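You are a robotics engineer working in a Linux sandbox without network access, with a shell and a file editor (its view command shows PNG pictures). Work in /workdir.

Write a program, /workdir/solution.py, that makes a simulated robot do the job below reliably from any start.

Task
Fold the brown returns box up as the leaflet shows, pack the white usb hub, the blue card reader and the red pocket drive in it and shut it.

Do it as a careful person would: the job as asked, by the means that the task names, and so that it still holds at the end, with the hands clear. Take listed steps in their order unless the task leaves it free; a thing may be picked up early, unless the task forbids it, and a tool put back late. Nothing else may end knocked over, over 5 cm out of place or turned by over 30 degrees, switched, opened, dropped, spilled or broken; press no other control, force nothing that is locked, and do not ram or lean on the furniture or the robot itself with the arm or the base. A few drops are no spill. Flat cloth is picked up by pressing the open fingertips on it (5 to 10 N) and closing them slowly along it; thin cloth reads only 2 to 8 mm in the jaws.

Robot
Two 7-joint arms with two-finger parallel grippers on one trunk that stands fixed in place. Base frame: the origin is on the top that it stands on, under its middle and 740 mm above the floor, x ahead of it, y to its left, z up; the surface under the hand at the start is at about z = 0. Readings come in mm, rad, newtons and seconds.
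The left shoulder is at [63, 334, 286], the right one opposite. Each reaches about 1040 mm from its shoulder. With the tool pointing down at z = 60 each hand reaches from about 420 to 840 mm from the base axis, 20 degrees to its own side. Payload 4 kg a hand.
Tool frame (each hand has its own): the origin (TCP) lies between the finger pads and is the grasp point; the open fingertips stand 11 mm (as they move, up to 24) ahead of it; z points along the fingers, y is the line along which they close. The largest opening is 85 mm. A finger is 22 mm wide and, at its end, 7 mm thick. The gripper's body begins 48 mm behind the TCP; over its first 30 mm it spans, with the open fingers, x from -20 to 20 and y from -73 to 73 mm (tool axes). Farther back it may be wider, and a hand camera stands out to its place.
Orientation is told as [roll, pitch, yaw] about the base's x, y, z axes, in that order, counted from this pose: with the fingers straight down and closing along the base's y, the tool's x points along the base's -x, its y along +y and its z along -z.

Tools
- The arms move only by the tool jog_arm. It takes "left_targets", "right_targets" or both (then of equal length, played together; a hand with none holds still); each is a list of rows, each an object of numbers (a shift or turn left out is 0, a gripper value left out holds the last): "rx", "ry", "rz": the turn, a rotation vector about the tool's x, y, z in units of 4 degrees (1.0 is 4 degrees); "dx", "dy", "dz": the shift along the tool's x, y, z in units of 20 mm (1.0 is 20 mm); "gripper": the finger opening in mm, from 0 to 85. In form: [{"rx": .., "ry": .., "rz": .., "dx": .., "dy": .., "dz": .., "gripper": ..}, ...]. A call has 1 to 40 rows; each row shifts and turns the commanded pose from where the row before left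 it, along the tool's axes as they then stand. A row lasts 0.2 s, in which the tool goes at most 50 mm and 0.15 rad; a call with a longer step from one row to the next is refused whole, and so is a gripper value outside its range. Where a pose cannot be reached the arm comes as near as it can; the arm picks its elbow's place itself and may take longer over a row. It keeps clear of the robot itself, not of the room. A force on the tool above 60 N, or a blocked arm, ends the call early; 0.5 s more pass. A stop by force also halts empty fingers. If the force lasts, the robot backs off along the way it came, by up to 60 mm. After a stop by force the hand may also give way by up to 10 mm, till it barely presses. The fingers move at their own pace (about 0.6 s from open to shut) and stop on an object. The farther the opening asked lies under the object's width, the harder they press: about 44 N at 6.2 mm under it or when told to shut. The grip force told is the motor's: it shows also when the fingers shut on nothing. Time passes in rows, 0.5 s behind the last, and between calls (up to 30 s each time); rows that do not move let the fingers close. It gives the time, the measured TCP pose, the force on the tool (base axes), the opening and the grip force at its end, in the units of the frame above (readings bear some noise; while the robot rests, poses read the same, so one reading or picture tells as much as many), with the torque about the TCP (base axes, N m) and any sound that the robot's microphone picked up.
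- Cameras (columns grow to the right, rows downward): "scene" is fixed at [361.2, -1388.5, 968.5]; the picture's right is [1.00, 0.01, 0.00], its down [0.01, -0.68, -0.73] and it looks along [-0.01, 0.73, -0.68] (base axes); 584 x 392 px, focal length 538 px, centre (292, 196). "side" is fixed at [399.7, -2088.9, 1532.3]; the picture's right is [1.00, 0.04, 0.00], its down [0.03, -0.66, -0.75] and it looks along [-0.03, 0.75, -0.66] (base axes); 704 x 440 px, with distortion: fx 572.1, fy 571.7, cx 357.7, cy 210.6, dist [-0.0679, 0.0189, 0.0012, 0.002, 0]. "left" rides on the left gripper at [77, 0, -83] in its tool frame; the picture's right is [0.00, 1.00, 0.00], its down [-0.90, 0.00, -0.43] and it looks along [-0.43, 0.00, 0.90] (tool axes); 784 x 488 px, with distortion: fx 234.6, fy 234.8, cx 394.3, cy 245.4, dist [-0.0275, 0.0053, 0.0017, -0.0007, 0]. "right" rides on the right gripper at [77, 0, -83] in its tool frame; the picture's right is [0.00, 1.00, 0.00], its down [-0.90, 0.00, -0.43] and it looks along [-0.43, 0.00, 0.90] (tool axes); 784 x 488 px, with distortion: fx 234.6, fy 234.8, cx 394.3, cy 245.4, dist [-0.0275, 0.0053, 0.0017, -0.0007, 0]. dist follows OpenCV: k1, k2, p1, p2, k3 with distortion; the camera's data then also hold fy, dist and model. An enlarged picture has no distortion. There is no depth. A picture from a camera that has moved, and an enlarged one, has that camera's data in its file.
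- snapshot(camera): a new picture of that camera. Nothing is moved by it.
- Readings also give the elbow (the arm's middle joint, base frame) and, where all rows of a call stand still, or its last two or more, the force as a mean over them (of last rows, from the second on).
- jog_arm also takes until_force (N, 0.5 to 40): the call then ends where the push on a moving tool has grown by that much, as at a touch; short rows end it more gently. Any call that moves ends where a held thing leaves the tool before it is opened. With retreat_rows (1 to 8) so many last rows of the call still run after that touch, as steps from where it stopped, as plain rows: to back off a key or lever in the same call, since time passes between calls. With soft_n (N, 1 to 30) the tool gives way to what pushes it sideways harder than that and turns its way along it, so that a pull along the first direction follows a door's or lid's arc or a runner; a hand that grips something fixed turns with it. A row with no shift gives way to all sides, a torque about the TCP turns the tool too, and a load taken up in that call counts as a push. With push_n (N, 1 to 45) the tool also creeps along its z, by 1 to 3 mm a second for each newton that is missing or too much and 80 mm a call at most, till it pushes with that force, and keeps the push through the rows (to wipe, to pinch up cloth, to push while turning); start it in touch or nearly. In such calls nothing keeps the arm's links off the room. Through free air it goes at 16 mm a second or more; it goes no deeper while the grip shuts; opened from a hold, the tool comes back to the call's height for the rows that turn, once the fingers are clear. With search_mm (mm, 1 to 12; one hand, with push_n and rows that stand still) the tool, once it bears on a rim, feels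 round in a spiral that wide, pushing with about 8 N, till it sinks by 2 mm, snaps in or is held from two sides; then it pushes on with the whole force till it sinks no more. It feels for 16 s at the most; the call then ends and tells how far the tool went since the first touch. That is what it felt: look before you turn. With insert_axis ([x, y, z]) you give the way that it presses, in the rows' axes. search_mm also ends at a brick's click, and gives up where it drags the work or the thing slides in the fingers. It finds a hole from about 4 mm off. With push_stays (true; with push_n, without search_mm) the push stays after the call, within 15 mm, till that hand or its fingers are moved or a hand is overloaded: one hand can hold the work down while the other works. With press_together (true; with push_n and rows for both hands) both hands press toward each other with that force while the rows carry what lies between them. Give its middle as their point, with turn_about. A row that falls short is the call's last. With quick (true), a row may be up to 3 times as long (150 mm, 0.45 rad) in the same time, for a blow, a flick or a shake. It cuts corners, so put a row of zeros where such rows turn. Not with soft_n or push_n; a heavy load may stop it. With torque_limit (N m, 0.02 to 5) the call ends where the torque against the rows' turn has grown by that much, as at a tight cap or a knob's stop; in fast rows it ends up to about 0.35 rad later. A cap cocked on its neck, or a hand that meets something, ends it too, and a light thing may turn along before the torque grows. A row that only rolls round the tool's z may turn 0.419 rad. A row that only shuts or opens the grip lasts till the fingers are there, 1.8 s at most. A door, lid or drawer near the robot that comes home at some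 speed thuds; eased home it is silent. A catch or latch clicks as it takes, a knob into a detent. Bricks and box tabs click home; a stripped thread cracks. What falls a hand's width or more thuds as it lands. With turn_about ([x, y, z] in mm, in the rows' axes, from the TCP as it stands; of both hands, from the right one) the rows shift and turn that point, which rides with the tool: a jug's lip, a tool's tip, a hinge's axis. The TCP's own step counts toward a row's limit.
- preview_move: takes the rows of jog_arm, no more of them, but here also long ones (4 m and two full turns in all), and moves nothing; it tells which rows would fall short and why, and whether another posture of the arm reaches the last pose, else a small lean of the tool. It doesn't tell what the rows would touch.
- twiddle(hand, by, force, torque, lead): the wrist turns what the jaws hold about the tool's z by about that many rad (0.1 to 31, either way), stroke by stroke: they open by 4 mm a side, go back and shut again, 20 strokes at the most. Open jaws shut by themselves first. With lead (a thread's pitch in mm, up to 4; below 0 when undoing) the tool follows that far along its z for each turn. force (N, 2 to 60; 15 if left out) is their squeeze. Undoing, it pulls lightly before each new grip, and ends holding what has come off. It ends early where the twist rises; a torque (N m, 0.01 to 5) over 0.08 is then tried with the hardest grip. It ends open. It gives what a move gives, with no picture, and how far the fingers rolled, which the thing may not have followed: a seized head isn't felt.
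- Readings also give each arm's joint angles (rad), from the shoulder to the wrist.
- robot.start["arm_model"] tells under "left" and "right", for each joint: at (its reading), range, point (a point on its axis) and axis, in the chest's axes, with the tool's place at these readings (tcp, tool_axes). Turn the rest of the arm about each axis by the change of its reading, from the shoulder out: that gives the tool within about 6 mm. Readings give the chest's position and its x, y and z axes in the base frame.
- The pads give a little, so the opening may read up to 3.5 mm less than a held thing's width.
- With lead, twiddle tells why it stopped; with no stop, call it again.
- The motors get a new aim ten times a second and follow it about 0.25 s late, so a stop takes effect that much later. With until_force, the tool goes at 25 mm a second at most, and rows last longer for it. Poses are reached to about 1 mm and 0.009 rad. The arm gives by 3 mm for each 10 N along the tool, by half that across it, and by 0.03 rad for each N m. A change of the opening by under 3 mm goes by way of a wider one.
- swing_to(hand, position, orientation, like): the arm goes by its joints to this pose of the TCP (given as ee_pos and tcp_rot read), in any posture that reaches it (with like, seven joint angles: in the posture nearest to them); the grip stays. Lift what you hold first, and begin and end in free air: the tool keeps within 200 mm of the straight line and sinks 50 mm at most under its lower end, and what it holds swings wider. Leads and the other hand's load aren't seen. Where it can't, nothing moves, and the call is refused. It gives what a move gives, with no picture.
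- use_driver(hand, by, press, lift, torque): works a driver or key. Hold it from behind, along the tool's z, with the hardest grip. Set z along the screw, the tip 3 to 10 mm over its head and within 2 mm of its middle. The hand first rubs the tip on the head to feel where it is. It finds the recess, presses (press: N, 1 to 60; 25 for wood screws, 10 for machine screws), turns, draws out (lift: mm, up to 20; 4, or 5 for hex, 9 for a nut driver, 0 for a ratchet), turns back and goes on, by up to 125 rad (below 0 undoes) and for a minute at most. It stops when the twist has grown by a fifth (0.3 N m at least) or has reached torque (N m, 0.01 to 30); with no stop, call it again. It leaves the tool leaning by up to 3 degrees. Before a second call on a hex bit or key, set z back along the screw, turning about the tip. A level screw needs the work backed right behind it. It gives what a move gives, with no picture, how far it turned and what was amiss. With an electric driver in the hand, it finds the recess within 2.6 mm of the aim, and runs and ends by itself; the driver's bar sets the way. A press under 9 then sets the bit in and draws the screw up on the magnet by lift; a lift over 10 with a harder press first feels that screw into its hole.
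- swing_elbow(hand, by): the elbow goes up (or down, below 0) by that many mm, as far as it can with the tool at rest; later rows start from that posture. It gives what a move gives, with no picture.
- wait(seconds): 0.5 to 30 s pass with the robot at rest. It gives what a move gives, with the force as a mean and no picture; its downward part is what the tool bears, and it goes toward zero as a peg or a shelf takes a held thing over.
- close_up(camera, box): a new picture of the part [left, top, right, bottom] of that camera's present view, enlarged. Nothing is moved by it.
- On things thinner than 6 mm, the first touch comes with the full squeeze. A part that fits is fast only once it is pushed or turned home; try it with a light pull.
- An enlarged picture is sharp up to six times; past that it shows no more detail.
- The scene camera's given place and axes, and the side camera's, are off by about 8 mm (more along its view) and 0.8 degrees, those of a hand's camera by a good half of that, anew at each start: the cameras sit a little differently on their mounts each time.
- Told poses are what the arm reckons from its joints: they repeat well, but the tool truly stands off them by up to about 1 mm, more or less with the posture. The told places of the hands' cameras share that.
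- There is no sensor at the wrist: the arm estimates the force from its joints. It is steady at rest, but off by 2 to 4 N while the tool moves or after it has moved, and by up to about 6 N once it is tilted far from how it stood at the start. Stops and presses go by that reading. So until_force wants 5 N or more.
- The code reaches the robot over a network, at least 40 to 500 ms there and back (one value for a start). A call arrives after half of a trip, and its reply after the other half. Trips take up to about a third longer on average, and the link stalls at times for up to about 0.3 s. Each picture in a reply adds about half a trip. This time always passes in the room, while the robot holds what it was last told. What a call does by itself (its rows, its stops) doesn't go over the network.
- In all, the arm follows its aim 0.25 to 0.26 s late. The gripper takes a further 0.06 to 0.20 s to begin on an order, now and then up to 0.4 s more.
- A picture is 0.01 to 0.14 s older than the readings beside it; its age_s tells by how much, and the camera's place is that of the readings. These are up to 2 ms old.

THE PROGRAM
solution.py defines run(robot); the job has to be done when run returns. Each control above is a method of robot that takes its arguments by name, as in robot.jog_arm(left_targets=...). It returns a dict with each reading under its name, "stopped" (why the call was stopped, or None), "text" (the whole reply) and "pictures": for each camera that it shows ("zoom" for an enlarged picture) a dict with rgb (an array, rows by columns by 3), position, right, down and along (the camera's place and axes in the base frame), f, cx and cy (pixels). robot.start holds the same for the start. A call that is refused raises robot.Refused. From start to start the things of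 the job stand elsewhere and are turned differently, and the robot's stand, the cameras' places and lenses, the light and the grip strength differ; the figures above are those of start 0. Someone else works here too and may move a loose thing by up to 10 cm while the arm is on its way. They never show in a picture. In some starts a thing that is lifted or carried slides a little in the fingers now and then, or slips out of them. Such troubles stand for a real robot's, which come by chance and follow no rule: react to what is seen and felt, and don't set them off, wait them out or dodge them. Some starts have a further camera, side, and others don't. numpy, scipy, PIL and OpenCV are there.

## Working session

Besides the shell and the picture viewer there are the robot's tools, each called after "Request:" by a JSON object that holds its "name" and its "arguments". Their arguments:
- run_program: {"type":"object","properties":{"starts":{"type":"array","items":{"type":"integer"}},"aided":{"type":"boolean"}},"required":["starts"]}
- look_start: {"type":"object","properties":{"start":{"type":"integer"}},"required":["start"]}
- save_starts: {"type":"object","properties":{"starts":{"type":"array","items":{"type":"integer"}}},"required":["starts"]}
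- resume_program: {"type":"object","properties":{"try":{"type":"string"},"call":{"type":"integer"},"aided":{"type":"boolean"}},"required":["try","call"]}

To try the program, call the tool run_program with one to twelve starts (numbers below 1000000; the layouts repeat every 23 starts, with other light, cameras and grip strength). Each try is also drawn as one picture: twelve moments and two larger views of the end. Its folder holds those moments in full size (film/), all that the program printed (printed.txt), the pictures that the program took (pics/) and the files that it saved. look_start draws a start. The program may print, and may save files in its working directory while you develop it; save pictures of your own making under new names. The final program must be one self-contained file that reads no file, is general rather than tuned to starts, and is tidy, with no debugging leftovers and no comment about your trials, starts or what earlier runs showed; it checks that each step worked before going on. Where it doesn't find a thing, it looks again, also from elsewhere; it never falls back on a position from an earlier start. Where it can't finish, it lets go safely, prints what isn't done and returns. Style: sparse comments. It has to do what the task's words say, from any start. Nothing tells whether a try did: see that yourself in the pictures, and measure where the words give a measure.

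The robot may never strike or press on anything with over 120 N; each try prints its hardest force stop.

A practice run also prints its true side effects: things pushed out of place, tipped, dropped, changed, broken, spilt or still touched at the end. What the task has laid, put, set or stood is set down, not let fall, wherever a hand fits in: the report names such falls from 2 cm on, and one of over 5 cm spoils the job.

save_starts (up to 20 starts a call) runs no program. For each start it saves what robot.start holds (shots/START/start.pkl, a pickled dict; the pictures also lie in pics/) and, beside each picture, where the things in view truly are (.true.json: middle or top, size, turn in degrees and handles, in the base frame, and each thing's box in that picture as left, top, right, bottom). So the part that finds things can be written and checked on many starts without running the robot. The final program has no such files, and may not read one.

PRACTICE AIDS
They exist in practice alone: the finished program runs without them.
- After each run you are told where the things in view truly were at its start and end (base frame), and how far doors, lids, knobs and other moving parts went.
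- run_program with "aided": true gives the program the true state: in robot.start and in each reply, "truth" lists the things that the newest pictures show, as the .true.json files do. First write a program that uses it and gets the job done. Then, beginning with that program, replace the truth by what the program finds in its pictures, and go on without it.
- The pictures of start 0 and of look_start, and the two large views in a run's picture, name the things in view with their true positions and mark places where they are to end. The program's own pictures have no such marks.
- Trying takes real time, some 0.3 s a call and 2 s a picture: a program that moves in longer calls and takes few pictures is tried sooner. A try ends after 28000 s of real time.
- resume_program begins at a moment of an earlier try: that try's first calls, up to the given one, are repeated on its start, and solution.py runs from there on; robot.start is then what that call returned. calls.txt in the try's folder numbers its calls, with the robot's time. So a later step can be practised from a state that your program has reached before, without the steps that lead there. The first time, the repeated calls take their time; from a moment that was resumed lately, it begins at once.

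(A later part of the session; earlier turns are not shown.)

Request:
{"name": "run_program", "arguments": {"starts": [0], "aided": true}}

```text
start 0: the program ran to its end; ended at 1013 s after 449 calls; force stops 0; side effects: none; picture: runs/056_start0/film.png
truly, at the start (base frame, mm): brown returns box middle [245.0, -365.0, 2.0], turned 54.0 degrees; white usb hub middle [523.0, -701.0, 9.0], turned -44.0 degrees; brown returns box inside top [243.0, -364.0, 3.0], turned 54.0 degrees; blue card reader middle [529.0, -495.0, 9.0], turned 25.0 degrees; red pocket drive middle [661.0, -484.0, 8.0], turned 167.0 degrees; box leaflet middle [486.0, -160.0, 133.0], turned -48.0 degrees; brown returns box inner wall middle [381.0, -462.0, 2.0], turned to -0.0 degrees (shut 90.0, open 0.0); brown returns box wall top middle [357.0, -445.0, 2.0], turned to -0.0 degrees (shut 90.0, open 0.0); brown returns box front wall middle [333.0, -428.0, 2.0], turned to -0.0 degrees (shut 90.0, open 0.0); brown returns box right back ear middle [229.0, -202.0, 2.0], turned to 0.0 degrees (shut 90.0, open 0.0); brown returns box right side middle [317.0, -264.0, 2.0], turned to 0.0 degrees (shut 90.0, open 0.0); brown returns box right front ear middle [404.0, -327.0, 2.0], turned to -0.0 degrees (shut 90.0, open 0.0); brown returns box left front ear middle [260.0, -527.0, 2.0], turned to -0.0 degrees (shut 90.0, open 0.0); brown returns box right lid wing middle [136.0, -148.0, 2.0], turned to 0.0 degrees (shut 90.0, open 0.0); brown returns box back wall middle [157.0, -301.0, 2.0], turned to -0.0 degrees (shut 90.0, open 0.0); brown returns box left side middle [173.0, -465.0, 2.0], turned to 0.0 degrees (shut 90.0, open 0.0)
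truly, at the end (base frame, mm): brown returns box middle [407.0, -536.0, 2.0], turned 41.0 degrees; white usb hub middle [244.0, 101.0, 9.0], turned 135.0 degrees; brown returns box inside top [406.0, -535.0, 3.0], turned 41.0 degrees; blue card reader middle [188.0, -23.0, 9.0], turned -45.0 degrees; red pocket drive middle [649.0, -730.0, 8.0], turned 135.0 degrees; box leaflet middle [486.0, -160.0, 133.0], turned -48.0 degrees; brown returns box right lid wing middle [352.0, -300.0, 2.0], turned to 0.2 degrees (shut 90.0, open 0.0); brown returns box right back ear middle [407.0, -430.0, 30.0], turned to 84.8 degrees (shut 90.0, open 0.0); brown returns box right side middle [482.0, -472.0, 28.0], turned to 86.1 degrees (shut 90.0, open 0.0); brown returns box back wall middle [336.0, -454.0, 2.0], turned to -0.2 degrees (shut 90.0, open 0.0); brown returns box lid middle [269.0, -376.0, 2.0], turned to 0.1 degrees (shut 90.0, open 0.0); brown returns box inner wall middle [468.0, -607.0, 60.0], turned to 71.9 degrees (shut 90.0, open 0.0); brown returns box left back ear middle [302.0, -520.0, 30.0], turned to 84.7 degrees (shut 90.0, open 0.0); brown returns box right front ear middle [512.0, -552.0, 30.0], turned to 86.0 degrees (shut 90.0, open 0.0); brown returns box lid flap middle [205.0, -301.0, 2.0], turned to 0.1 degrees (shut 90.0, open 0.0); brown returns box wall top middle [483.0, -625.0, 45.0], turned to 32.9 degrees (shut 90.0, open 0.0)
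truly, parts that move: brown returns box inner wall turns from 90 (shut) to 0 (open) degrees: -0 at the start, -0.2 to 121 on the way, 71.9 at the end; brown returns box wall top turns from 90 (shut) to 0 (open) degrees: -0 at the start, -0 to 59.6 on the way, 32.9 at the end; brown returns box front wall turns from 90 (shut) to 0 (open) degrees: -0 at the start, -0 to 91 on the way, 49.3 at the end; brown returns box right back ear turns from 90 (shut) to 0 (open) degrees: 0 at the start, -20.7 to 145.3 on the way, 84.8 at the end; brown returns box right side turns from 90 (shut) to 0 (open) degrees: 0 at the start, 0 to 143.7 on the way, 86.1 at the end; brown returns box right front ear turns from 90 (shut) to 0 (open) degrees: -0 at the start, -20.8 to 145.7 on the way, 86 at the end; brown returns box left front ear turns from 90 (shut) to 0 (open) degrees: -0 at the start, -19.9 to 145 on the way, 85.5 at the end; brown returns box right lid wing turns from 90 (shut) to 0 (open) degrees: 0 at the start, 0 to 0.2 on the way, 0.2 at the end
 true (404 -534 41.0) 
#386 t902 r1145   look true (404 -534 41.0) 
#388 t905 r1148     pinch r tip [   0.5 -102.9   56.8] F [-0.6  0.2 -0.4] op 84.8 true (404 -534 41.0) 
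#390 t909 r1155     pinch r tip [  0.2 -48.   72.6] F [-0.6 -2.  -0.3] op 85.1 true (404 -534 41.0) front=88 ear+-=89 ear--=89
#392 t912 r1160     pinch r tip [  0.2 -65.9  59. ] F [-0.8 -2.3 -1.4] op 40.3 true (404 -534 41.0) 
#393 t918 r1170   ! stopped in row 25 (right hand): the held thing left the tool; the commanded pose is now th 
#394 t920 r1173   ! stopped in row 2 (right hand): the held thing left the tool; the commanded pose is now the 
#396 t921 r1175     pinch r tip [  0.4 -70.9  10.9] F [ 0.4 -0.1  1. ] op 26.9 true (405 -534 41.0) inner=110 rim=48
#398 t925 r1183     pinch r tip [  0.3 -79.2  13.2] F [ 0.4  1.9 -2.2] op 9.1 true (405 -534 41.0) inner=120 rim=59 front=90 lid=2
#400 t928 r1188     pinched r tip [  0.2 -79.2  13.1] F [ 0.4  1.8 -2.6] op 9.1 true (405 -534 41.0) 
#407 t939 r1203     seated r tip [ -0.3 -78.6  58.7] F [-2.3  4.2 15.3] op 0.0 true (406 -535 41.0) inner=83 rim=35 front=50 side+=88 ear+-=85 ear--=85 lid=0
#413 t950 r1214   look true (405 -535 41.0) inner=72 rim=33 side+=86
#413 t950 r1214 == step 8 inner place (410 -537 37.5)
#413 t950 r1214 team 35.0 right 0 [ -3.8 197.8  28.9] [-2.2 -1.3 -9.7]
#417 t956 r1220   look true (405 -535 41.0) 
#423 t965 r1232   look true (406 -535 41.0) 
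#425 t968 r1236     pinch r tip [   0.9 -104.2   57.3] F [ 0.6  1.  -0.9] op 84.8 true (406 -535 41.0) 
#427 t972 r1244     pinch r tip [  0.3 -48.5  72.5] F [ 1.8 -2.1  0.6] op 85.1 true (406 -535 41.0) front=87 ear+-=89 ear--=89
#429 t975 r1250     pinch r tip [  0.3 -66.7  59.2] F [-0.3 -0.3 -0.3] op 40.3 true (406 -535 41.0) 
#430 t981 r1264   ! stopped in row 25 (right hand): the held thing left the tool; the commanded pose is now th 
#432 t983 r1270     pinch r tip [  0.4 -70.1   9.4] F [1.2 2.7 0.8] op 26.4 true (406 -535 41.0) inner=111 rim=47 front=89
#434 t987 r1279     pinch r tip [ -0.2 -79.6  13.3] F [-0.1  2.5 -3.5] op 9.1 true (407 -536 41.0) inner=120 rim=59 side+=88 back=-2 lid=3
#436 t990 r1286     pinched r tip [ -0.1 -79.7  13. ] F [ 0.5  2.2 -4.1] op 9.1 true (407 -536 41.0) 
#443 t1001 r1307     seated r tip [ -0.  -79.1  58.7] F [-0.9  3.4 14.9] op 0.0 true (407 -537 41.0) inner=83 rim=35 front=49 ear+-=85 ear--=85 back=-0 lid=0
#449 t1012 r1322   look true (407 -536 41.0) inner=72 rim=33 side+=86
#449 t1012 r1322 FAILED the inner is not folded
```

```bash
cd /workdir && cut -c1-200 runs/056_start0/printed.txt | head -150; ls runs/056_start0; cat /tmp/o1 /tmp/o2
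```

```text
#18 t50 r39 surveyed
#18 t50 r118 plan (410 -537 37.5) (294 -321 -157.5)
#18 t50 r118 == step 0 side+ place (410 -537 37.5)
#18 t50 r127 transfer blue card reader right [ 529. -495.] [189.3 -22.6]
#26 t96 r155     clasp r tip [  61.5 -306.1    2.1] F [-0.1  0.8  0.4] op 41.9 true (245 -365 54.0) 
#29 t107 r167     down r tip [243.5 246.7   2.2] F [-0.9  0.4  0.4] op 41.9 true (245 -365 54.0) 
#32 t110 r182 transfer white usb hub right [ 523. -701.] [242.4 101.1]
#42 t142 r205     clasp r tip [-108.2 -421.8    6.8] F [-0.9 -0.1  2. ] op 32.0 true (245 -365 54.0) 
#46 t156 r222     down r tip [376.8 274.    7.1] F [-0.5  1.  -0.7] op 32.0 true (245 -365 54.0) 
#49 t160 r235 transfer red pocket drive right [ 661. -484.] [ 649.  -729.7]
#59 t187 r257     clasp r tip [ 149.  -407.3    6.6] F [-0.2  1.8 -0.2] op 49.9 true (245 -365 54.0) 
#62 t193 r263     down r tip [ -57.7 -542.7    6.8] F [-0.3  1.   3.5] op 49.9 true (245 -365 54.0) 
#65 t198 r270 slide right 11 11 20.5
#69 t206 r278   look true (245 -365 54.0) 
#74 t221 r299   ! stopped in row 3 (right hand): the held thing left the tool; the commanded pose is now the 
#77 t228 r305   look true (370 -514 46.0) 
#77 t228 r308 slide right 5 5 32.8
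#80 t234 r316   look true (370 -514 46.0) 
#85 t245 r327   ! stopped in row 3 (right hand): the held thing left the tool; the commanded pose is now the 
#88 t250 r333   look true (405 -528 42.0) 
#88 t250 r333 team 28.7 right 4 [-25.4  67.9  27.7] [-3.5 -6.1 -7.1]
#93 t264 r350   look true (405 -528 42.0) 
#101 t276 r369   look true (405 -527 42.0) 
#108 t286 r389     edge 10.7 7.2 r tip [159.9  -9.6   0.3] F [10.7 -0.9  2.6] op 40.3 true (404 -530 42.0) 
#111 t298 r412     angle 131.7 135 r tip [77.3 -9.5 29.9] F [2.3 1.7 1.8] op 40.8 true (403 -532 41.0) side+=131
#113 t300 r417     angle 141.0 149 r tip [72.7 -9.7 25.2] F [3.4 2.2 8. ] op 40.8 true (403 -532 41.0) ear++=-10 side+=140 ear+-=-10
#115 t302 r421     angle 143.8 152.9 r tip [71.4 -9.6 23.7] F [ 3.1  2.1 10.3] op 40.8 true (403 -533 41.0) ear++=-16 side+=142 ear+-=-16
#117 t313 r439     waited r tip [70.7 -9.9 22.9] F [3.3 1.4 8.3] op 40.8 true (403 -533 41.0) ear++=-21 ear+-=-21
#124 t327 r457   look true (403 -528 41.0) ear++=-9 side+=85 ear+-=-9
#124 t327 r457 == step 1 side- place (410 -537 37.5)
#124 t327 r457 team 29.4 right 3 [30.  62.4 29.2] [-0.  -5.  -8.7]
#128 t339 r469   look true (403 -528 41.0) 
#135 t350 r482   look true (402 -528 41.0) 
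#140 t358 r492     edge 7.5 6.9 r tip [-162.7   20.9    0. ] F [-15.8   1.7   5. ] op 40.3 true (403 -529 41.0) 
#143 t370 r506     angle 132.5 135 r tip [-79.9  19.3  29.8] F [-2.6  0.2  1.8] op 40.3 true (405 -529 41.0) side-=132
#145 t372 r509     angle 142.4 149 r tip [-75.   19.4  24.8] F [-5.6  1.7  9.1] op 40.3 true (405 -529 41.0) ear--=-15 side-=142 ear-+=-15
#147 t383 r520     waited r tip [-73.9  19.1  23.8] F [-4.   2.   7.1] op 40.3 true (405 -529 41.0) ear--=-20 ear-+=-20
#154 t399 r536   look true (402 -526 41.0) ear--=-8 side-=85 ear-+=-8
#154 t399 r536 == step 2 ear+- place (410 -537 37.5)
#154 t399 r536 team 33.2 right 3 [ -3.8 167.8  28.9] [-2.2 -1.3 -9.7]
#158 t412 r550   look true (402 -526 41.0) 
#165 t423 r562   look true (403 -526 41.0) 
#168 t428 r567     clasp r tip [ 106.1 -121.1   36. ] F [ 0.2  0.8 -0.6] op 2.9 true (403 -526 41.0) 
#170 t435 r579     bent r tip [ 74.4 -42.   38.5] F [ 1.4 -3.2  0. ] op 2.9 true (403 -527 41.0) ear+-=146
#179 t457 r600   look true (403 -527 41.0) ear+-=86
#179 t457 r600 == step 3 ear-- place (410 -537 37.5)
#179 t457 r601 team 35.0 right 3 [ -3.8 167.8  28.9] [-2.2 -1.3 -9.7]
#183 t466 r610   look true (403 -527 41.0) 
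#190 t477 r621   look true (404 -527 41.0) 
#193 t481 r627     clasp r tip [-105.2 -121.4   36. ] F [-0.3 -0.5  0.7] op 2.9 true (404 -527 41.0) 
#195 t488 r638     bent r tip [-74.5 -42.9  38.7] F [1.1 0.4 1. ] op 3.2 true (404 -527 41.0) ear--=145
#204 t510 r663   look true (403 -527 41.0) ear--=84
#204 t510 r663 == step 4 ear++ place (410 -537 37.5)
#204 t510 r663 team 35.0 right 5 [ -4.4 240.   28.9] [-2.6  0.  -9.7]
#208 t521 r676   look true (403 -527 41.0) 
#215 t532 r690   look true (404 -527 41.0) 
#218 t537 r698     clasp r tip [105.5 120.9  35.9] F [-0.1  0.9 -0.1] op 2.9 true (404 -527 41.0) 
#220 t544 r711     bent r tip [73.6 42.1 38.6] F [-1.1  3.9  3. ] op 3.2 true (403 -529 41.0) ear++=145
#229 t568 r741   look true (403 -529 41.0) ear++=85
#229 t568 r741 == step 5 ear-+ place (410 -537 37.5)
#229 t568 r741 team 12.3 right 3 [  0.  240.   26.9] [  0.   0. -10.]
#233 t584 r756   look true (403 -529 41.0) 
#240 t594 r769   look true (404 -531 41.0) 
#243 t598 r776     clasp r tip [-105.4  122.    36. ] F [ 0.8  0.8 -0.8] op 2.9 true (404 -531 41.0) 
#245 t605 r791     bent r tip [-75.2  42.7  38.7] F [2.4 1.1 0.2] op 2.9 true (403 -532 41.0) ear-+=145
#254 t628 r818   look true (403 -532 41.0) ear-+=85
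#254 t628 r818 == step 6 front place (410 -537 37.5)
#254 t628 r819 team 24.9 right 3 [ 0.   9.1 27.7] [-0.  -7.1 -7.1]
#258 t640 r832   look true (403 -532 41.0) 
#265 t651 r846   look true (402 -532 41.0) 
#271 t662 r859     edge 9.3 7.3 r tip [  -1.  -204.9    0.6] F [  0.2 -10.6   1.2] op 40.3 true (402 -532 41.0) 
#275 t676 r878     up r tip [ -0.1 -71.2  89.6] F [-0.4 -1.7  1.9] op 40.8 true (401 -532 41.0) inner=9 rim=36 front=84 ear+-=89 ear--=89
#282 t697 r896   look true (400 -531 41.0) inner=1 rim=19 front=41 ear+-=86 ear--=86
#282 t697 r896 == step 7 rim place (410 -537 37.5)
#282 t697 r896 team 35.0 right 1 [ -3.8 197.8  28.9] [-2.2 -1.3 -9.7]
#286 t708 r906   look true (400 -531 41.0) 
#293 t719 r919   look true (400 -531 41.0) 
#296 t727 r929     up r tip [  0.3 -61.4  91.1] F [ 0.2 -4.   0.7] op 0.0 true (400 -531 41.0) inner=8 rim=37 front=91 ear+-=97 ear--=96 back=6
#298 t733 r938     rolled r tip [  0.9 -45.3  21. ] F [0.4 3.9 2.5] op 0.0 true (400 -532 41.0) inner=92 rim=60 front=88 ear+-=89 ear--=89 back=-0
#305 t752 r957   look true (400 -531 41.0) inner=53 rim=32 front=50 ear+-=86 ear--=86
#305 t752 r957 == step 8 inner place (410 -537 37.5)
#305 t752 r958 team 34.2 right 1 [ -3.8 197.8  28.9] [-2.2 -1.3 -9.7]
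#309 t766 r970   look true (400 -531 41.0) 
#315 t775 r982   look true (400 -532 41.0) 
#317 t778 r985     pinch r tip [   0.7 -103.    56.6] F [-0.3 -0.3 -1.2] op 84.8 true (400 -532 41.0) 
#319 t782 r990     pinch r tip [  0.8 -48.2  72.5] F [-0.5 -1.9 -0.4] op 85.1 true (400 -532 41.0) front=88 ear+-=89 ear--=89
#321 t785 r994     pinch r tip [  0.6 -66.5  59.5] F [-1.3 -2.1 -0.1] op 40.8 true (401 -532 41.0) 
#323 t792 r1003     pinch r tip [  1.3 -70.1  11.5] F [ 0.4 -1.   4.2] op 26.9 true (401 -532 41.0) inner=106 rim=52
#325 t796 r1009     pinch r tip [  0.1 -79.   12.2] F [-1.6 -0.7 -2.2] op 9.1 true (401 -532 41.0) inner=120 rim=59 front=90 side+=88 back=-2 lid=4
#327 t799 r1014     pinched r tip [  0.6 -79.1  12.1] F [-1.6 -2.2 -2.1] op 9.1 true (401 -532 41.0) 
#334 t809 r1027     seated r tip [  0.8 -78.4  58.8] F [-0.3  3.2 15.6] op 0.0 true (402 -533 41.0) inner=82 rim=36 front=50 ear+-=86 ear--=85 back=-0 lid=0
#340 t820 r1037   look true (402 -532 41.0) inner=70 rim=33 side+=86
#340 t820 r1037 == step 8 inner place (410 -537 37.5)
#340 t820 r1037 team 34.8 right 1 [ -3.8 197.8  28.9] [-2.2 -1.3 -9.7]
#344 t826 r1044   look true (402 -532 41.0) 
#350 t835 r1055   look true (402 -532 41.0) 
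#352 t838 r1058     pinch r tip [   0.1 -103.1   57.3] F [ 1.   0.8 -0.9] op 84.8 true (402 -532 41.0) 
#354 t842 r1063     pinch r tip [  0.1 -48.1  72.6] F [-1.4 -2.4 -0.8] op 85.1 true (402 -532 41.0) front=88 ear+-=89 ear--=89
#356 t844 r1067     pinch r tip [  0.2 -66.   59.2] F [ 0.1 -1.8 -0.8] op 40.8 true (402 -532 41.0) 
#357 t851 r1079   ! stopped in row 25 (right hand): the held thing left the tool; the commanded pose is now th 
#359 t853 r1082     pinch r tip [  0.1 -72.   11.2] F [ 0.2 -1.9  2.3] op 26.4 true (403 -534 41.0) inner=112 rim=46 front=89 side-=87
#361 t856 r1089     pinch r tip [  0.2 -80.4  13.2] F [-0.4  1.7 -1.9] op 9.1 true (403 -534 41.0) inner=121 rim=59 side+=88 back=-3 lid=4
#363 t860 r1096     pinched r tip [  0.3 -80.5  13.1] F [ 1.2  0.7 -2. ] op 9.1 true (403 -534 41.0) 
#370 t870 r1111     seated r tip [  0.4 -80.1  56.5] F [-1.2  4.1 16. ] op 0.0 true (404 -535 41.0) inner=86 rim=36 front=45 side+=90 ear+-=87 ear--=87 back=-0 lid=0
#376 t880 r1121   look true (404 -534 41.0) inner=71 rim=33 front=47 side+=86
#376 t880 r1121 == step 8 inner place (410 -537 37.5)
#376 t880 r1121 team 35.0 right 0 [ -3.8 197.8  28.9] [-2.2 -1.3 -9.7]
#380 t893 r1132   look true (404 -534 41.0) 
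#386 t902 r1145   look true (404 -534 41.0) 
#388 t905 r1148     pinch r tip [   0.5 -102.9   56.8] F [-0.6  0.2 -0.4] op 84.8 true (404 -534 41.0) 
#390 t909 r1155     pinch r tip [  0.2 -48.   72.6] F [-0.6 -2.  -0.3] op 85.1 true (404 -534 41.0) front=88 ear+-=89 ear--=89
#392 t912 r1160     pinch r tip [  0.2 -65.9  59. ] F [-0.8 -2.3 -1.4] op 40.3 true (404 -534 41.0) 
#393 t918 r1170   ! stopped in row 25 (right hand): the held thing left the tool; the commanded pose is now th 
#394 t920 r1173   ! stopped in row 2 (right hand): the held thing left the tool; the commanded pose is now the 
#396 t921 r1175     pinch r tip [  0.4 -70.9  10.9] F [ 0.4 -0.1  1. ] op 26.9 true (405 -534 41.0) inner=110 rim=48
#398 t925 r1183     pinch r tip [  0.3 -79.2  13.2] F [ 0.4  1.9 -2.2] op 9.1 true (405 -534 41.0) inner=120 rim=59 front=90 lid=2
#400 t928 r1188     pinched r tip [  0.2 -79.2  13.1] F [ 0.4  1.8 -2.6] op 9.1 true (405 -534 41.0) 
#407 t939 r1203     seated r tip [ -0.3 -78.6  58.7] F [-2.3  4.2 15.3] op 0.0 true (406 -535 41.0) inner=83 rim=35 front=50 side+=88 ear+-=85 ear--=85 lid=0
#413 t950 r1214   look true (405 -535 41.0) inner=72 rim=33 side+=86
#413 t950 r1214 == step 8 inner place (410 -537 37.5)
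#413 t950 r1214 team 35.0 right 0 [ -3.8 197.8  28.9] [-2.2 -1.3 -9.7]
#417 t956 r1220   look true (405 -535 41.0) 
#423 t965 r1232   look true (406 -535 41.0) 
#425 t968 r1236     pinch r tip [   0.9 -104.2   57.3] F [ 0.6  1.  -0.9] op 84.8 true (406 -535 41.0) 
#427 t972 r1244     pinch r tip [  0.3 -48.5  72.5] F [ 1.8 -2.1  0.6] op 85.1 true (406 -535 41.0) front=87 ear+-=89 ear--=89
#429 t975 r1250     pinch r tip [  0.3 -66.7  59.2] F [-0.3 -0.3 -0.3] op 40.3 true (406 -535 41.0) 
#430 t981 r1264   ! stopped in row 25 (right hand): the held thing left the tool; the commanded pose is now th 
#432 t983 r1270     pinch r tip [  0.4 -70.1   9.4] F [1.2 2.7 0.8] op 26.4 true (406 -535 41.0) inner=111 rim=47 front=89
#434 t987 r1279     pinch r tip [ -0.2 -79.6  13.3] F [-0.1  2.5 -3.5] op 9.1 true (407 -536 41.0) inner=120 rim=59 side+=88 back=-2 lid=3
#436 t990 r1286     pinched r tip [ -0.1 -79.7  13. ] F [ 0.5  2.2 -4.1] op 9.1 true (407 -536 41.0) 
#443 t1001 r1307     seated r tip [ -0.  -79.1  58.7] F [-0.9  3.4 14.9] op 0.0 true (407 -537 41.0) inner=83 rim=35 front=49 ear+-=85 ear--=85 back=-0 lid=0
#449 t1012 r1322   look true (407 -536 41.0) inner=72 rim=33 side+=86
#449 t1012 r1322 FAILED the inner is not folded
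calls.txt
film
film.png
pics
printed.txt
shots.pkl
solution.py
state_124.pkl
state_154.pkl
state_179.pkl
state_18.pkl
state_204.pkl
state_229.pkl
state_254.pkl
state_282.pkl
state_305.pkl
state_340.pkl
state_376.pkl
state_413.pkl
5 134s  | 656 g32 (391, -233, 68) 16r 19r 33r 35r 35l 33l  | 84 g39 (344, -227, 52) 30r 26r 35r 33r  | 119 g88 (326, -302, 30) 17l 23r 32l 23l 
8 118s  | 330 g12 (279, -125, 23) 29r 19l 35r 14l 33l 20l 29r 28r 23r 27l  | 192 g31 (372, -268, 15) 29l 29l 32l 29l 
9 71s  | 573 g28 (393, -198, 37) 30l 5l 16r 33r 33l 35l 30r 35r 35r 13l 28l 33r 27r 9l 
10 163s  | 383 g18 (299, -125, 23) 20r 19l 35r 26l 32l 32l 30r 35r 31r 17l  | 204 g42 (426, -262, 30) 29l 33r 28l 25l 
14 77s  | 883 g21 (398, 572, 135) 35l 27l 35l 14l 31l 35l 10l 27l 11l  | 621 g13 (259, 342, -38) 21l 27l 32l 32l 28l 
16 105s  | 305 g15 (252, -128, 15) 24r 28l 35r 15l 35l  | 207 g27 (378, -192, 45) 33l 25r 35r 33r 14l 31l 20r 25r  | 60 g45 (378, -252, 45) 27l 
21 146s  | 532 g27 (378, -132, 45) 33l 23l 33r 35r 27l 35l 25r 35r 33r 20l  | 200 g34 (372, -268, 15) 29l 33r 32l 29l 
2 89s  | 270 g32 (449, -498, 53) 19r 29r 33r 35r 34r 29r 16r 35r 23r 20l  | 661 g25 (273, -338, -150) 27r 34r 32r 29r 
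3 115s  | 373 g30 (452, -523, 38) 35r 32r 35r 35r 35r 16r 21r 32r 24r 33l  | 259 g25 (296, -407, 8) 13l 26l 32l 35l 
12 130s  | 356 g2 (454, -463, 60) 35r 29r 33r 31r 35r 29r 27r 33r 27r 31l  | 299 g26 (297, -333, 22) 20l 27r 27l 27l 
6 79s  | 207 g55 (421, -526, 53) 24r 25r 35r 35r 35r 29r 10r 35r 29r 34l  | 836 g21 (273, -338, -150) 27r 34r 32r 29r 
7 114s  | 218 g56 (452, -523, 38) 35r 32r 35r 35r 35r 15r 21r 32r 24r 24l  | 495 g34 (351, -331, -172) 25r 34r 35r 33r 
11 162s  | 264 g27 (452, -523, 38) 35r 32r 35r 35r 35r 16r 22r 33r 24r 27l  | 495 g38 (351, -331, -172) 26r 34r 35r 33r 
13 101s  | 177 g29 (474, -462, 75) 12r 23r 35r 31r 33r 35r 21r 33r 12r 35l 15r  | 176 g30 (435, -370, 53) 35l 32l 31l 
15 103s  | 306 g18 (452, -523, 38) 35r 32r 35r 35r 35r 16r 22r 33r 24r 34l  | 495 g48 (351, -331, -172) 26r 34r 35r 33r 
17 116s  | 251 g50 (457, -427, 68) 23r 30r 32r 35r 33r 29r 27r 32r 26r 34l  | 354 g26 (366, -317, -172) 27r 34r 32r 21r 
18 102s  | 237 g54 (452, -523, 38) 35r 32r 35r 35r 35r 16r 21r 32r 24r 31l  | 280 g35 (290, -363, 15) 20l 33l 32l 33l 
19 94s  | 301 g0 (430, -518, 45) 35r 29r 33r 35r 35r 15r 23r 35r 31r 19l  | 677 g27 (294, -321, -157) 29r 34r 32r 31r 
20 139s  | 269 g44 (444, -503, 45) 35r 29r 33r 32r 35r 20r 25r 35r 29r 27l  | 546 g25 (315, -304, -165) 30r 33r 32r 32r 
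```

View /workdir/runs/056_start0/film.png

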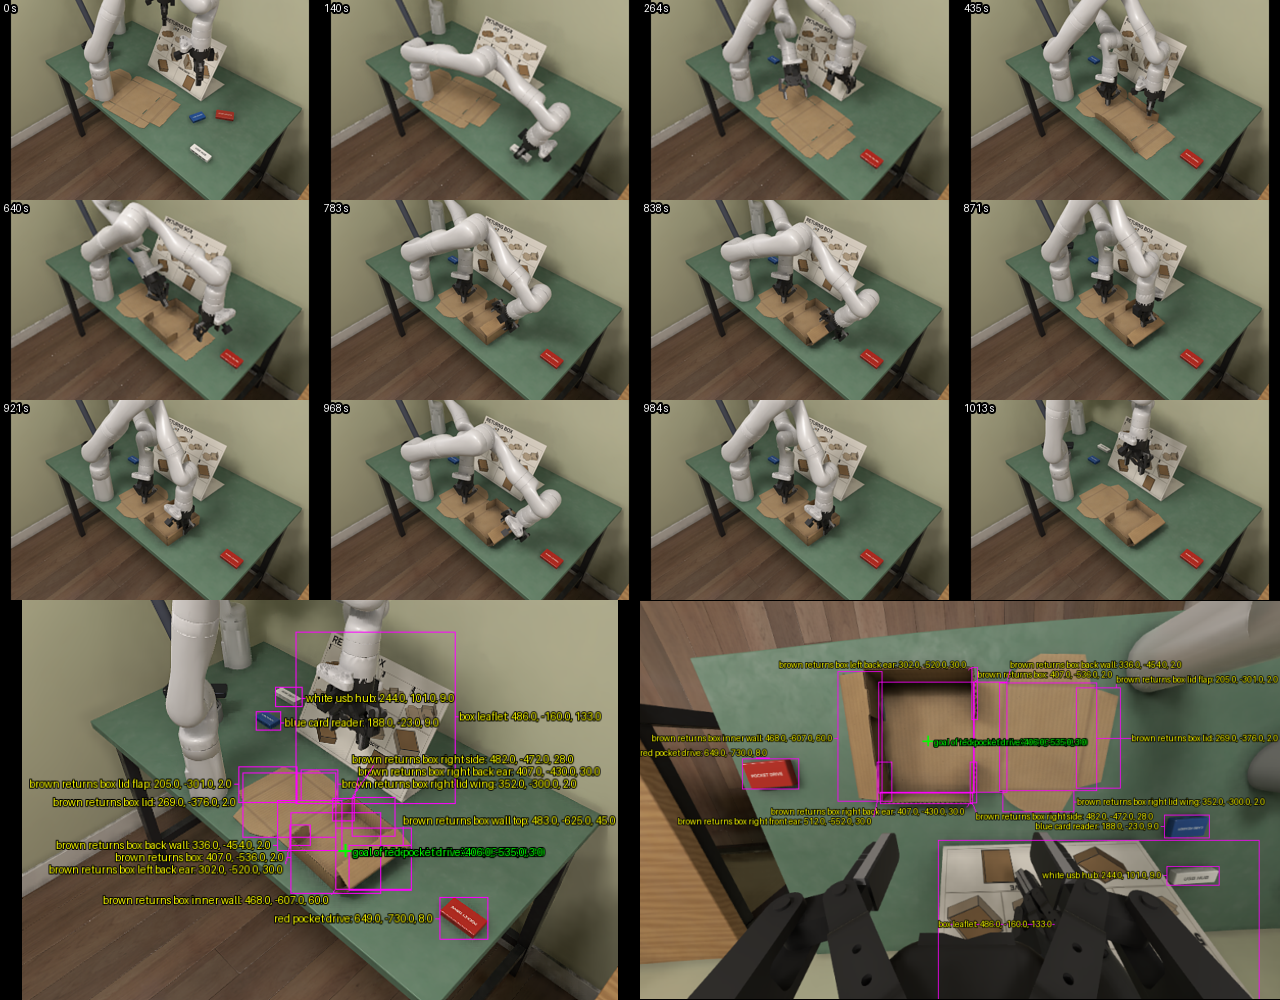

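```bash
cd /workdir && for r in 046 047 048; do echo == $r; cut -c1-170 runs/${r}_start22/printed.txt | tail -42; done
```

```text
== 046
#1 t559  box [439.0, -504.0, 2.0] 35.0 0 inner=35 rim=56 front=51 ear--=88 ear+-=87 side-=91 side+=90
team 40 right 0 hold [  0.  250.   26.9] [  0.   0. -10.]
#9 t580 held l tip [ -0.9 246.3   2.5] lag [0. 0. 0.] F [ 4.2 13.4 30. ] op 0.0
#10 t580  box [440.0, -508.0, 2.0] 35.0 0 ear-+=84
#11 t582  r tip [  -0.6 -103.1   56.9] lag [-0.6  0.  -0.3] F [-1.2  0.7  0.6] op 84.8
#12 t582 (-140, 36, 85, 30) box [440.0, -508.0, 2.0] 35.0 0 
#13 t586  r tip [ -0.3 -48.3  72. ] lag [-0.2 -1.  -0.4] F [-1.1 -2.3  0. ] op 85.3
#14 t586 (-82, 48, 85, 35) box [441.0, -508.0, 2.0] 35.0 0 front=88 ear--=90 ear+-=90
#15 t589  r tip [ -0.7 -66.7  59.7] lag [ 0.2 -1.5  0.2] F [-1.6  0.8  0.5] op 40.8
#16 t589 (-82, 48, 40, 35) box [441.0, -508.0, 2.0] 35.0 0 
#17 t591  r tip [ -1.1 -63.2  47.8] lag [-0.3 -0.6 -0.5] F [-0.5 -3.3  1. ] op 40.8
#18 t591 (-82, 42, 40, 18) box [441.0, -508.0, 2.0] 35.0 0 rim=62
#19 t593  r tip [ -1.1 -62.5  37.9] lag [-0.2 -0.9 -0.2] F [-0.3 -2.6  0.8] op 40.8
#20 t593 (-82, 38, 40, 0) box [441.0, -508.0, 2.0] 35.0 0 inner=43 rim=77 front=90
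#21 t596  r tip [ -1.  -65.8  29.1] lag [-0.  -1.6  0. ] F [-0.5 -1.4  1. ] op 35.6
#22 t596 (-82, 29, 35, 0) box [441.0, -508.0, 2.0] 35.0 0 inner=50 rim=84
  #23 stopped in row 2 (right hand): the held thing left the tool; the commanded pose is now the stops so far: 1, the hardest at 60 N
#24 t598  r tip [ -0.8 -68.7  25.1] lag [-0.1 -1.7  3.1] F [-0.3 -2.6  4.9] op 29.1
#25 t598 (-82, 22, 29, 0) box [441.0, -508.0, 2.0] 35.0 0 inner=53 rim=93
#26 t600  r tip [ -0.7 -71.5  24.3] lag [ 0.1 -0.6  2.7] F [-0.1  0.1  4.2] op 23.1
#27 t600 (-82.5, 21.5, 22, 0) box [441.0, -508.0, 2.0] 35.0 0 inner=58 rim=96
#28 t602  r tip [ -0.7 -74.6  24.6] lag [0.  2.4 3. ] F [0.8 6.3 6.7] op 18.7
#29 t602 (-82.5, 21.5, 0, 0) box [441.0, -508.0, 2.0] 35.0 0 inner=71 rim=91
#30 t605  r tip [ -0.7 -74.8  24.7] lag [0.2 2.2 3.1] F [-0.   4.2  7.1] op 18.5
#31 t605  box [441.0, -509.0, 2.0] 35.0 0 inner=74
#33 t607 open box [441.0, -509.0, 2.0] 35.0 0 inner=63 rim=82 front=87
#35 t610 free box [441.0, -509.0, 2.0] 35.0 0 inner=43 rim=57 front=52 ear--=88 ear+-=87
== 047
#1 t559  box [439.0, -504.0, 2.0] 35.0 0 inner=35 rim=56 front=51 ear--=88 ear+-=87 side-=91 side+=90
team 40 right 0 hold [  0.  250.   26.9] [  0.   0. -10.]
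#9 t580 held l tip [ -0.6 246.6   2.5] lag [0. 0. 0.] F [ 5.3 13.  30.6] op 0.0
#10 t580  box [440.0, -507.0, 2.0] 35.0 0 ear-+=84
#11 t582  r tip [  -0.6 -102.    55.9] lag [-0.6  1.1 -1.3] F [-1.6  0.6  0.5] op 84.8
#12 t582 (-140, 36, 85, 30) box [440.0, -507.0, 2.0] 35.0 0 
#13 t586  r tip [ -0.5 -47.2  72.7] lag [-0.5  0.1  0.2] F [-0.7 -2.7 -0.6] op 85.3
#14 t586 (-82, 48, 85, 35) box [440.0, -507.0, 3.0] 35.0 1 front=90 ear--=90 ear+-=90
#15 t589  r tip [ -0.5 -65.5  59. ] lag [-0.5  0.2 -0.5] F [-0.9  0.6  0.6] op 40.8
#16 t589 (-82, 48, 40, 35) box [440.0, -507.0, 2.0] 35.0 1 
#17 t591  r tip [ -0.5 -63.4  47.9] lag [-0.5 -0.4 -0.4] F [-0.1 -4.3  0.7] op 40.8
#18 t591 (-82, 42, 40, 18) box [440.0, -507.0, 2.0] 35.0 0 rim=61
#19 t593  r tip [ -0.3 -62.8  39. ] lag [-0.3 -0.8  0.9] F [ 0.5 -4.2  2.7] op 40.8
#20 t593 (-82, 38, 40, 0) box [440.0, -508.0, 2.0] 35.0 0 inner=42 rim=76
#21 t595  r tip [  0.5 -64.8  31.8] lag [-0.1 -1.   2.7] F [-0.1 -3.6  6.1] op 35.6
#22 t595 (-82, 29, 35, 0) box [440.0, -508.0, 2.0] 35.0 0 inner=47 rim=84
#23 t597  r tip [  1.1 -68.3  23.3] lag [ 0.5 -1.5  3.3] F [-1.4 -4.3  6.3] op 29.1
#24 t597 (-82, 20, 29, 0) box [440.0, -508.0, 2.0] 35.0 0 inner=51 rim=95
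  #25 stopped in row 3 (right hand): the held thing left the tool; the commanded pose is now the stops so far: 1, the hardest at 60 N
#26 t600  r tip [  1.2 -69.7  11.3] lag [ 0.7 -1.5  2.3] F [ 0.7 -0.4  5.5] op 26.8
#27 t600 (-82, 9, 26, 0) box [440.0, -508.0, 2.0] 35.0 0 inner=60 rim=97
#28 t602  r tip [  1.5 -74.4  11.3] lag [0.9 2.2 3.2] F [-0.   7.5 10.3] op 18.7
#29 t602 (-82.5, 8, 0, 0) box [441.0, -508.0, 2.0] 35.0 0 inner=89 rim=80
#30 t605  r tip [  0.4 -74.9  11.4] lag [0.7 1.4 3.3] F [-0.5  4.4  9.1] op 17.2
#31 t605  box [441.0, -508.0, 2.0] 35.0 0 inner=94 rim=76
#33 t607 open box [441.0, -509.0, 2.0] 35.0 1 inner=100 lid=2 rim=80
#35 t610 free box [441.0, -509.0, 2.0] 35.0 1 back=-3
  #36  heard: click, click stops so far: 1, the hardest at 60 N
== 048
#1 t600  box [440.0, -508.0, 2.0] 35.0 0 inner=60 front=90 rim=97 ear+-=90 ear--=90 side+=90 side-=90
#2 t603  r tip [  1.1 -70.9  11.4] lag [ 1.  0. -0.] F [ 2.2 -3.8  1.6] op 30.4
#3 t603 (-85, 13, 28, -7) box [440.0, -508.0, 3.0] 35.0 1 inner=63 rim=95
#4 t605  r tip [ -0.  -78.8  11.1] lag [-0.   0.1 -2.1] F [ 1.7 -1.6 -1. ] op 9.1
#5 t605 (-83, 13, 0, 3) box [440.0, -508.0, 4.0] 35.0 2 inner=110 rim=70 lid=5
#6 t608  r tip [ -0.4 -78.9  11.1] lag [-0.5 -0.1 -2.1] F [-0.8 -1.8 -1.1] op 9.1
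#7 t608  box [440.0, -509.0, 4.0] 35.0 2 
#8 t610  r tip [ -0.1 -78.4  11.1] lag [-0.8 -0.4 -2.1] F [ 1.9 -1.5 -0.9] op 9.1
#9 t610  box [440.0, -509.0, 4.0] 35.0 2 
#10 t611  r tip [ -0.2 -78.7  11.1] lag [-0.9 -0.9 -1.9] F [ 1.8 -5.6  0. ] op 9.1
#11 t611 (-83, 13, 0, 0) box [440.0, -509.0, 2.0] 35.0 0 rim=71 lid=0
#13 t613 open box [440.0, -509.0, 2.0] 35.0 0 inner=103 rim=76
#15 t617  box [440.0, -509.0, 2.0] 35.0 0 
#17 t619 free box [440.0, -509.0, 2.0] 35.0 0 inner=102 rim=77
```

```bash
cd /workdir && for r in 044 045; do echo == $r; cut -c1-170 runs/${r}_start22/printed.txt | tail -45; done; diff <(sed -n '/^class FrontRoll/,/^class FrontPinch/p' runs/045_start22/solution.py) <(sed -n '/^class FrontRoll/,/^class FrontPinch/p' ops.py); sed -n '/def roll_front/,/^def /p' runs/045_start22/solution.py | head -30
```

```text
== 044
#1 t559  box [439.0, -504.0, 2.0] 35.0 0 inner=35 rim=56 front=51 ear--=88 ear+-=87 side-=91 side+=90
team 40 right 0 hold [  0.  250.   26.9] [  0.   0. -10.]
#9 t580 held l tip [ -1.  247.3   2.3] lag [0. 0. 0.] F [ 2.8 11.7 30.1] op 0.0
#10 t580  box [440.0, -507.0, 2.0] 35.0 0 ear-+=84
#11 t582  r tip [  -0.5 -102.4   57.3] lag [-0.5  0.7  0.1] F [0.3 0.9 1.6] op 84.8
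#12 t582 (-140, 36, 85, 30) box [440.0, -507.0, 2.0] 35.0 0 
#13 t586  r tip [ -0.7 -46.3  68.6] lag [-0.7  0.5  0.2] F [-1.4 -2.5 -0.1] op 85.3
#14 t586 (-83.5, 47, 85, 30) box [440.0, -507.0, 2.0] 35.0 0 front=89 ear--=90 ear+-=90
#15 t588  r tip [ -0.5 -61.   60. ] lag [-0.4  0.5  0.1] F [-2.   1.  -0.2] op 51.5
#16 t588 (-83.5, 47, 51, 30) box [440.0, -507.0, 2.0] 35.0 0 
#17 t590  r tip [ -0.7 -59.1  48.8] lag [-0.7  0.8  1.2] F [-0.1 -2.2  2.2] op 51.5
#18 t590 (-83.5, 38, 51, 22) box [440.0, -507.0, 2.0] 35.0 0 
#19 t593  r tip [ -0.5 -61.9  32.2] lag [-0.4 -1.1  0. ] F [-0.  -3.5  0.2] op 55.6
#20 t593 (-83.5, 27, 47, 9) box [440.0, -507.0, 2.0] 35.0 0 inner=60 rim=35 front=79
#21 t594  r tip [ -0.4 -66.5  28.9] lag [-0.4 -3.   4.5] F [-2.9 -2.2  6.3] op 53.6
#22 t594 (-83.5, 21, 41, 4) box [440.0, -507.0, 2.0] 35.0 0 inner=78 rim=25
#23 t596  r tip [ -0.3 -71.5  26.1] lag [-0.3 -5.   7.5] F [-0.8 -5.4  9.3] op 52.5
#24 t596 (-83.5, 16, 35, 0) box [440.0, -507.0, 2.0] 35.0 0 inner=89 rim=22 front=75
#25 t598  r tip [ -0.3 -76.3  24.4] lag [-0.3 -6.7  9.4] F [-2.4 -5.7 12.9] op 52.0
#26 t598 (-83.5, 12, 29, 0) box [440.0, -507.0, 2.0] 35.0 0 inner=92 rim=24 front=70
#27 t599  r tip [ -0.6 -79.3  22.8] lag [-0.6 -7.7 10.5] F [-2.  -5.6 15.2] op 52.0
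#28 t599 (-83.5, 9, 25, 0) box [440.0, -507.0, 2.0] 35.0 0 rim=27 front=66
#29 t600  r tip [ -0.6 -79.5  22.7] lag [-0.6 -5.4 10.2] F [-1.1 -1.9 16.6] op 52.0
#30 t600 (-83.5, 9, 20, 0) box [440.0, -507.0, 2.0] 35.0 0 
#31 t602  r tip [ -0.5 -79.7  22.6] lag [-0.5 -3.2  9.9] F [-0.3  1.1 18.2] op 52.0
#32 t602 (-83.5, 9, 15, 0) box [440.0, -507.0, 2.0] 35.0 1 lid=2
#33 t603  r tip [ -0.2 -80.1  22.8] lag [-0.2 -0.8 10.1] F [-1.6  4.8 18.1] op 52.0
#34 t603 (-83.5, 9, 0, 0) box [441.0, -507.0, 3.0] 35.0 1 
#35 t606  r tip [ -0.9 -79.7  22.7] lag [-0.2 -1.1 10. ] F [-1.7  3.5 18.6] op 52.0
#36 t606  box [441.0, -507.0, 3.0] 35.0 1 
#38 t608 open box [441.0, -508.0, 2.0] 35.0 0 
#40 t610 free box [436.0, -501.0, 62.0] 35.0 28 inner=96 lid=21 rim=33 front=27 ear--=86 ear+-=86 back=6
== 045
#1 t559  box [439.0, -504.0, 2.0] 35.0 0 inner=35 rim=56 front=51 ear--=88 ear+-=87 side-=91 side+=90
team 40 right 0 hold [  0.  250.   26.9] [  0.   0. -10.]
#9 t580 held l tip [ -0.7 246.9   2.6] lag [0. 0. 0.] F [ 3.8 11.6 29.5] op 0.0
#10 t580  box [440.0, -507.0, 2.0] 35.0 0 ear-+=84
#11 t582  r tip [   0.1 -102.4   56.6] lag [ 0.1  0.7 -0.6] F [-1.4  2.1  0.8] op 84.8
#12 t582 (-140, 36, 85, 30) box [440.0, -507.0, 2.0] 35.0 0 
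#13 t586  r tip [  0.1 -47.9  72.6] lag [ 0.1 -0.6  0.1] F [-1.2 -2.4 -0.4] op 85.3
#14 t586 (-82, 48, 85, 35) box [440.0, -507.0, 2.0] 35.0 0 front=89 ear--=90 ear+-=90
#15 t589  r tip [  0.3 -65.6  59.3] lag [ 0.3 -0.  -0.2] F [-0.9  1.7  0.9] op 40.0
#16 t589 (-82, 48, 40, 35) box [440.0, -507.0, 2.0] 35.0 0 
#17 t591  r tip [  0.2 -63.2  47.9] lag [ 0.1 -0.2 -0.3] F [-0.1 -3.7  1. ] op 40.0
#18 t591 (-82, 42, 40, 18) box [440.0, -507.0, 2.0] 35.0 0 rim=62
#19 t593  r tip [  0.3 -62.7  37.8] lag [ 0.3 -0.7 -0.2] F [-0.3 -2.6  1.4] op 40.3
#20 t593 (-82, 38, 40, 0) box [440.0, -507.0, 2.0] 35.0 0 inner=43 rim=77 front=90
#21 t596  r tip [  0.6 -65.1  31.2] lag [ 0.5 -0.5  1.1] F [-0.3 -2.1  1.6] op 35.6
#22 t596 (-82, 30, 35, 0) box [440.0, -507.0, 2.0] 35.0 0 inner=48 rim=84
  #23 stopped in row 3 (right hand): the held thing left the tool; the commanded pose is now the stops so far: 1, the hardest at 60 N
#23 t597  r tip [  0.8 -68.5  26.7] lag [0. 0. 0.] F [-0.6 -2.5 -1.7] op 29.1
#24 t597 (-82, 22, 29, 0) box [440.0, -507.0, 3.0] 35.0 1 inner=52 rim=94
  #25 stopped in row 3 (right hand): the held thing left the tool; the commanded pose is now the stops so far: 1, the hardest at 60 N
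#25 t599  r tip [  1.1 -71.2  20.8] lag [0. 0. 0.] F [ 0.2  0.5 -0.2] op 23.9
#26 t599 (-82, 15, 23, 0) box [440.0, -507.0, 2.0] 35.0 0 inner=60 rim=97
#27 t601  r tip [  0.9 -73.   19.4] lag [0.8 0.9 7.3] F [-1.6  5.4 16.3] op 21.6
#28 t601 (-82.5, 12, 17, 0) box [440.0, -507.0, 2.0] 35.0 0 inner=64
#29 t602  r tip [  1.  -74.2  19.6] lag [0.9 3.5 7.4] F [-2.1  9.4 16.5] op 20.0
#30 t602 (-82.5, 12, 0, 0) box [441.0, -507.0, 2.0] 35.0 0 inner=74 rim=89 front=89
#31 t606  r tip [  0.3 -74.   19.5] lag [1.  3.1 7.4] F [-0.   9.2 17.6] op 19.2
#32 t606  box [441.0, -507.0, 2.0] 35.0 0 inner=77 rim=87
#34 t608 open box [441.0, -508.0, 2.0] 35.0 0 inner=70 rim=79
#36 t610 free box [441.0, -508.0, 2.0] 35.0 0 inner=45 rim=57 front=52 ear--=88 ear+-=87
    def roll_front(self):
        fold = FrontRoll(self.folds)
        h, sc = self.set_team(fold)
        B = self.box
        self.move(h, [B @ T for T in fold.outline(sc)[1:3]])
        self.move(h, [B @ fold.rolling(sc, r, f) for r, f in zip(np.linspace(15, 45, 8), np.linspace(30, 90, 8))], pace=(7, .1)); self.hand(h); self.look(h, 'up')
        for last in (75, 105, 135, 165, 180):
            self.move(h, [B @ fold.rolling(sc, a) for a in range(last - 25, last + 1, 5) if last < 180 or a > 165], pace=(5, .1)); self.hand(h); self.look(h, last)
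        for k in range(6):
            self.move(h, [shift(*B[:3, 1] * -3) @ self.aim[h]], pace=(2, .1)); self.hand(h); self.look(h, k)
            if self.force(h) @ B[:3, 1] > 20:
                break
        self.move(h, [B @ shift(0, 15) @ fold.rolling(sc, 180)]); self.look(h, 'off')
        self.leave(h); self.look(h, 'free'); self.leave(other(h))


def wall_folds():
```

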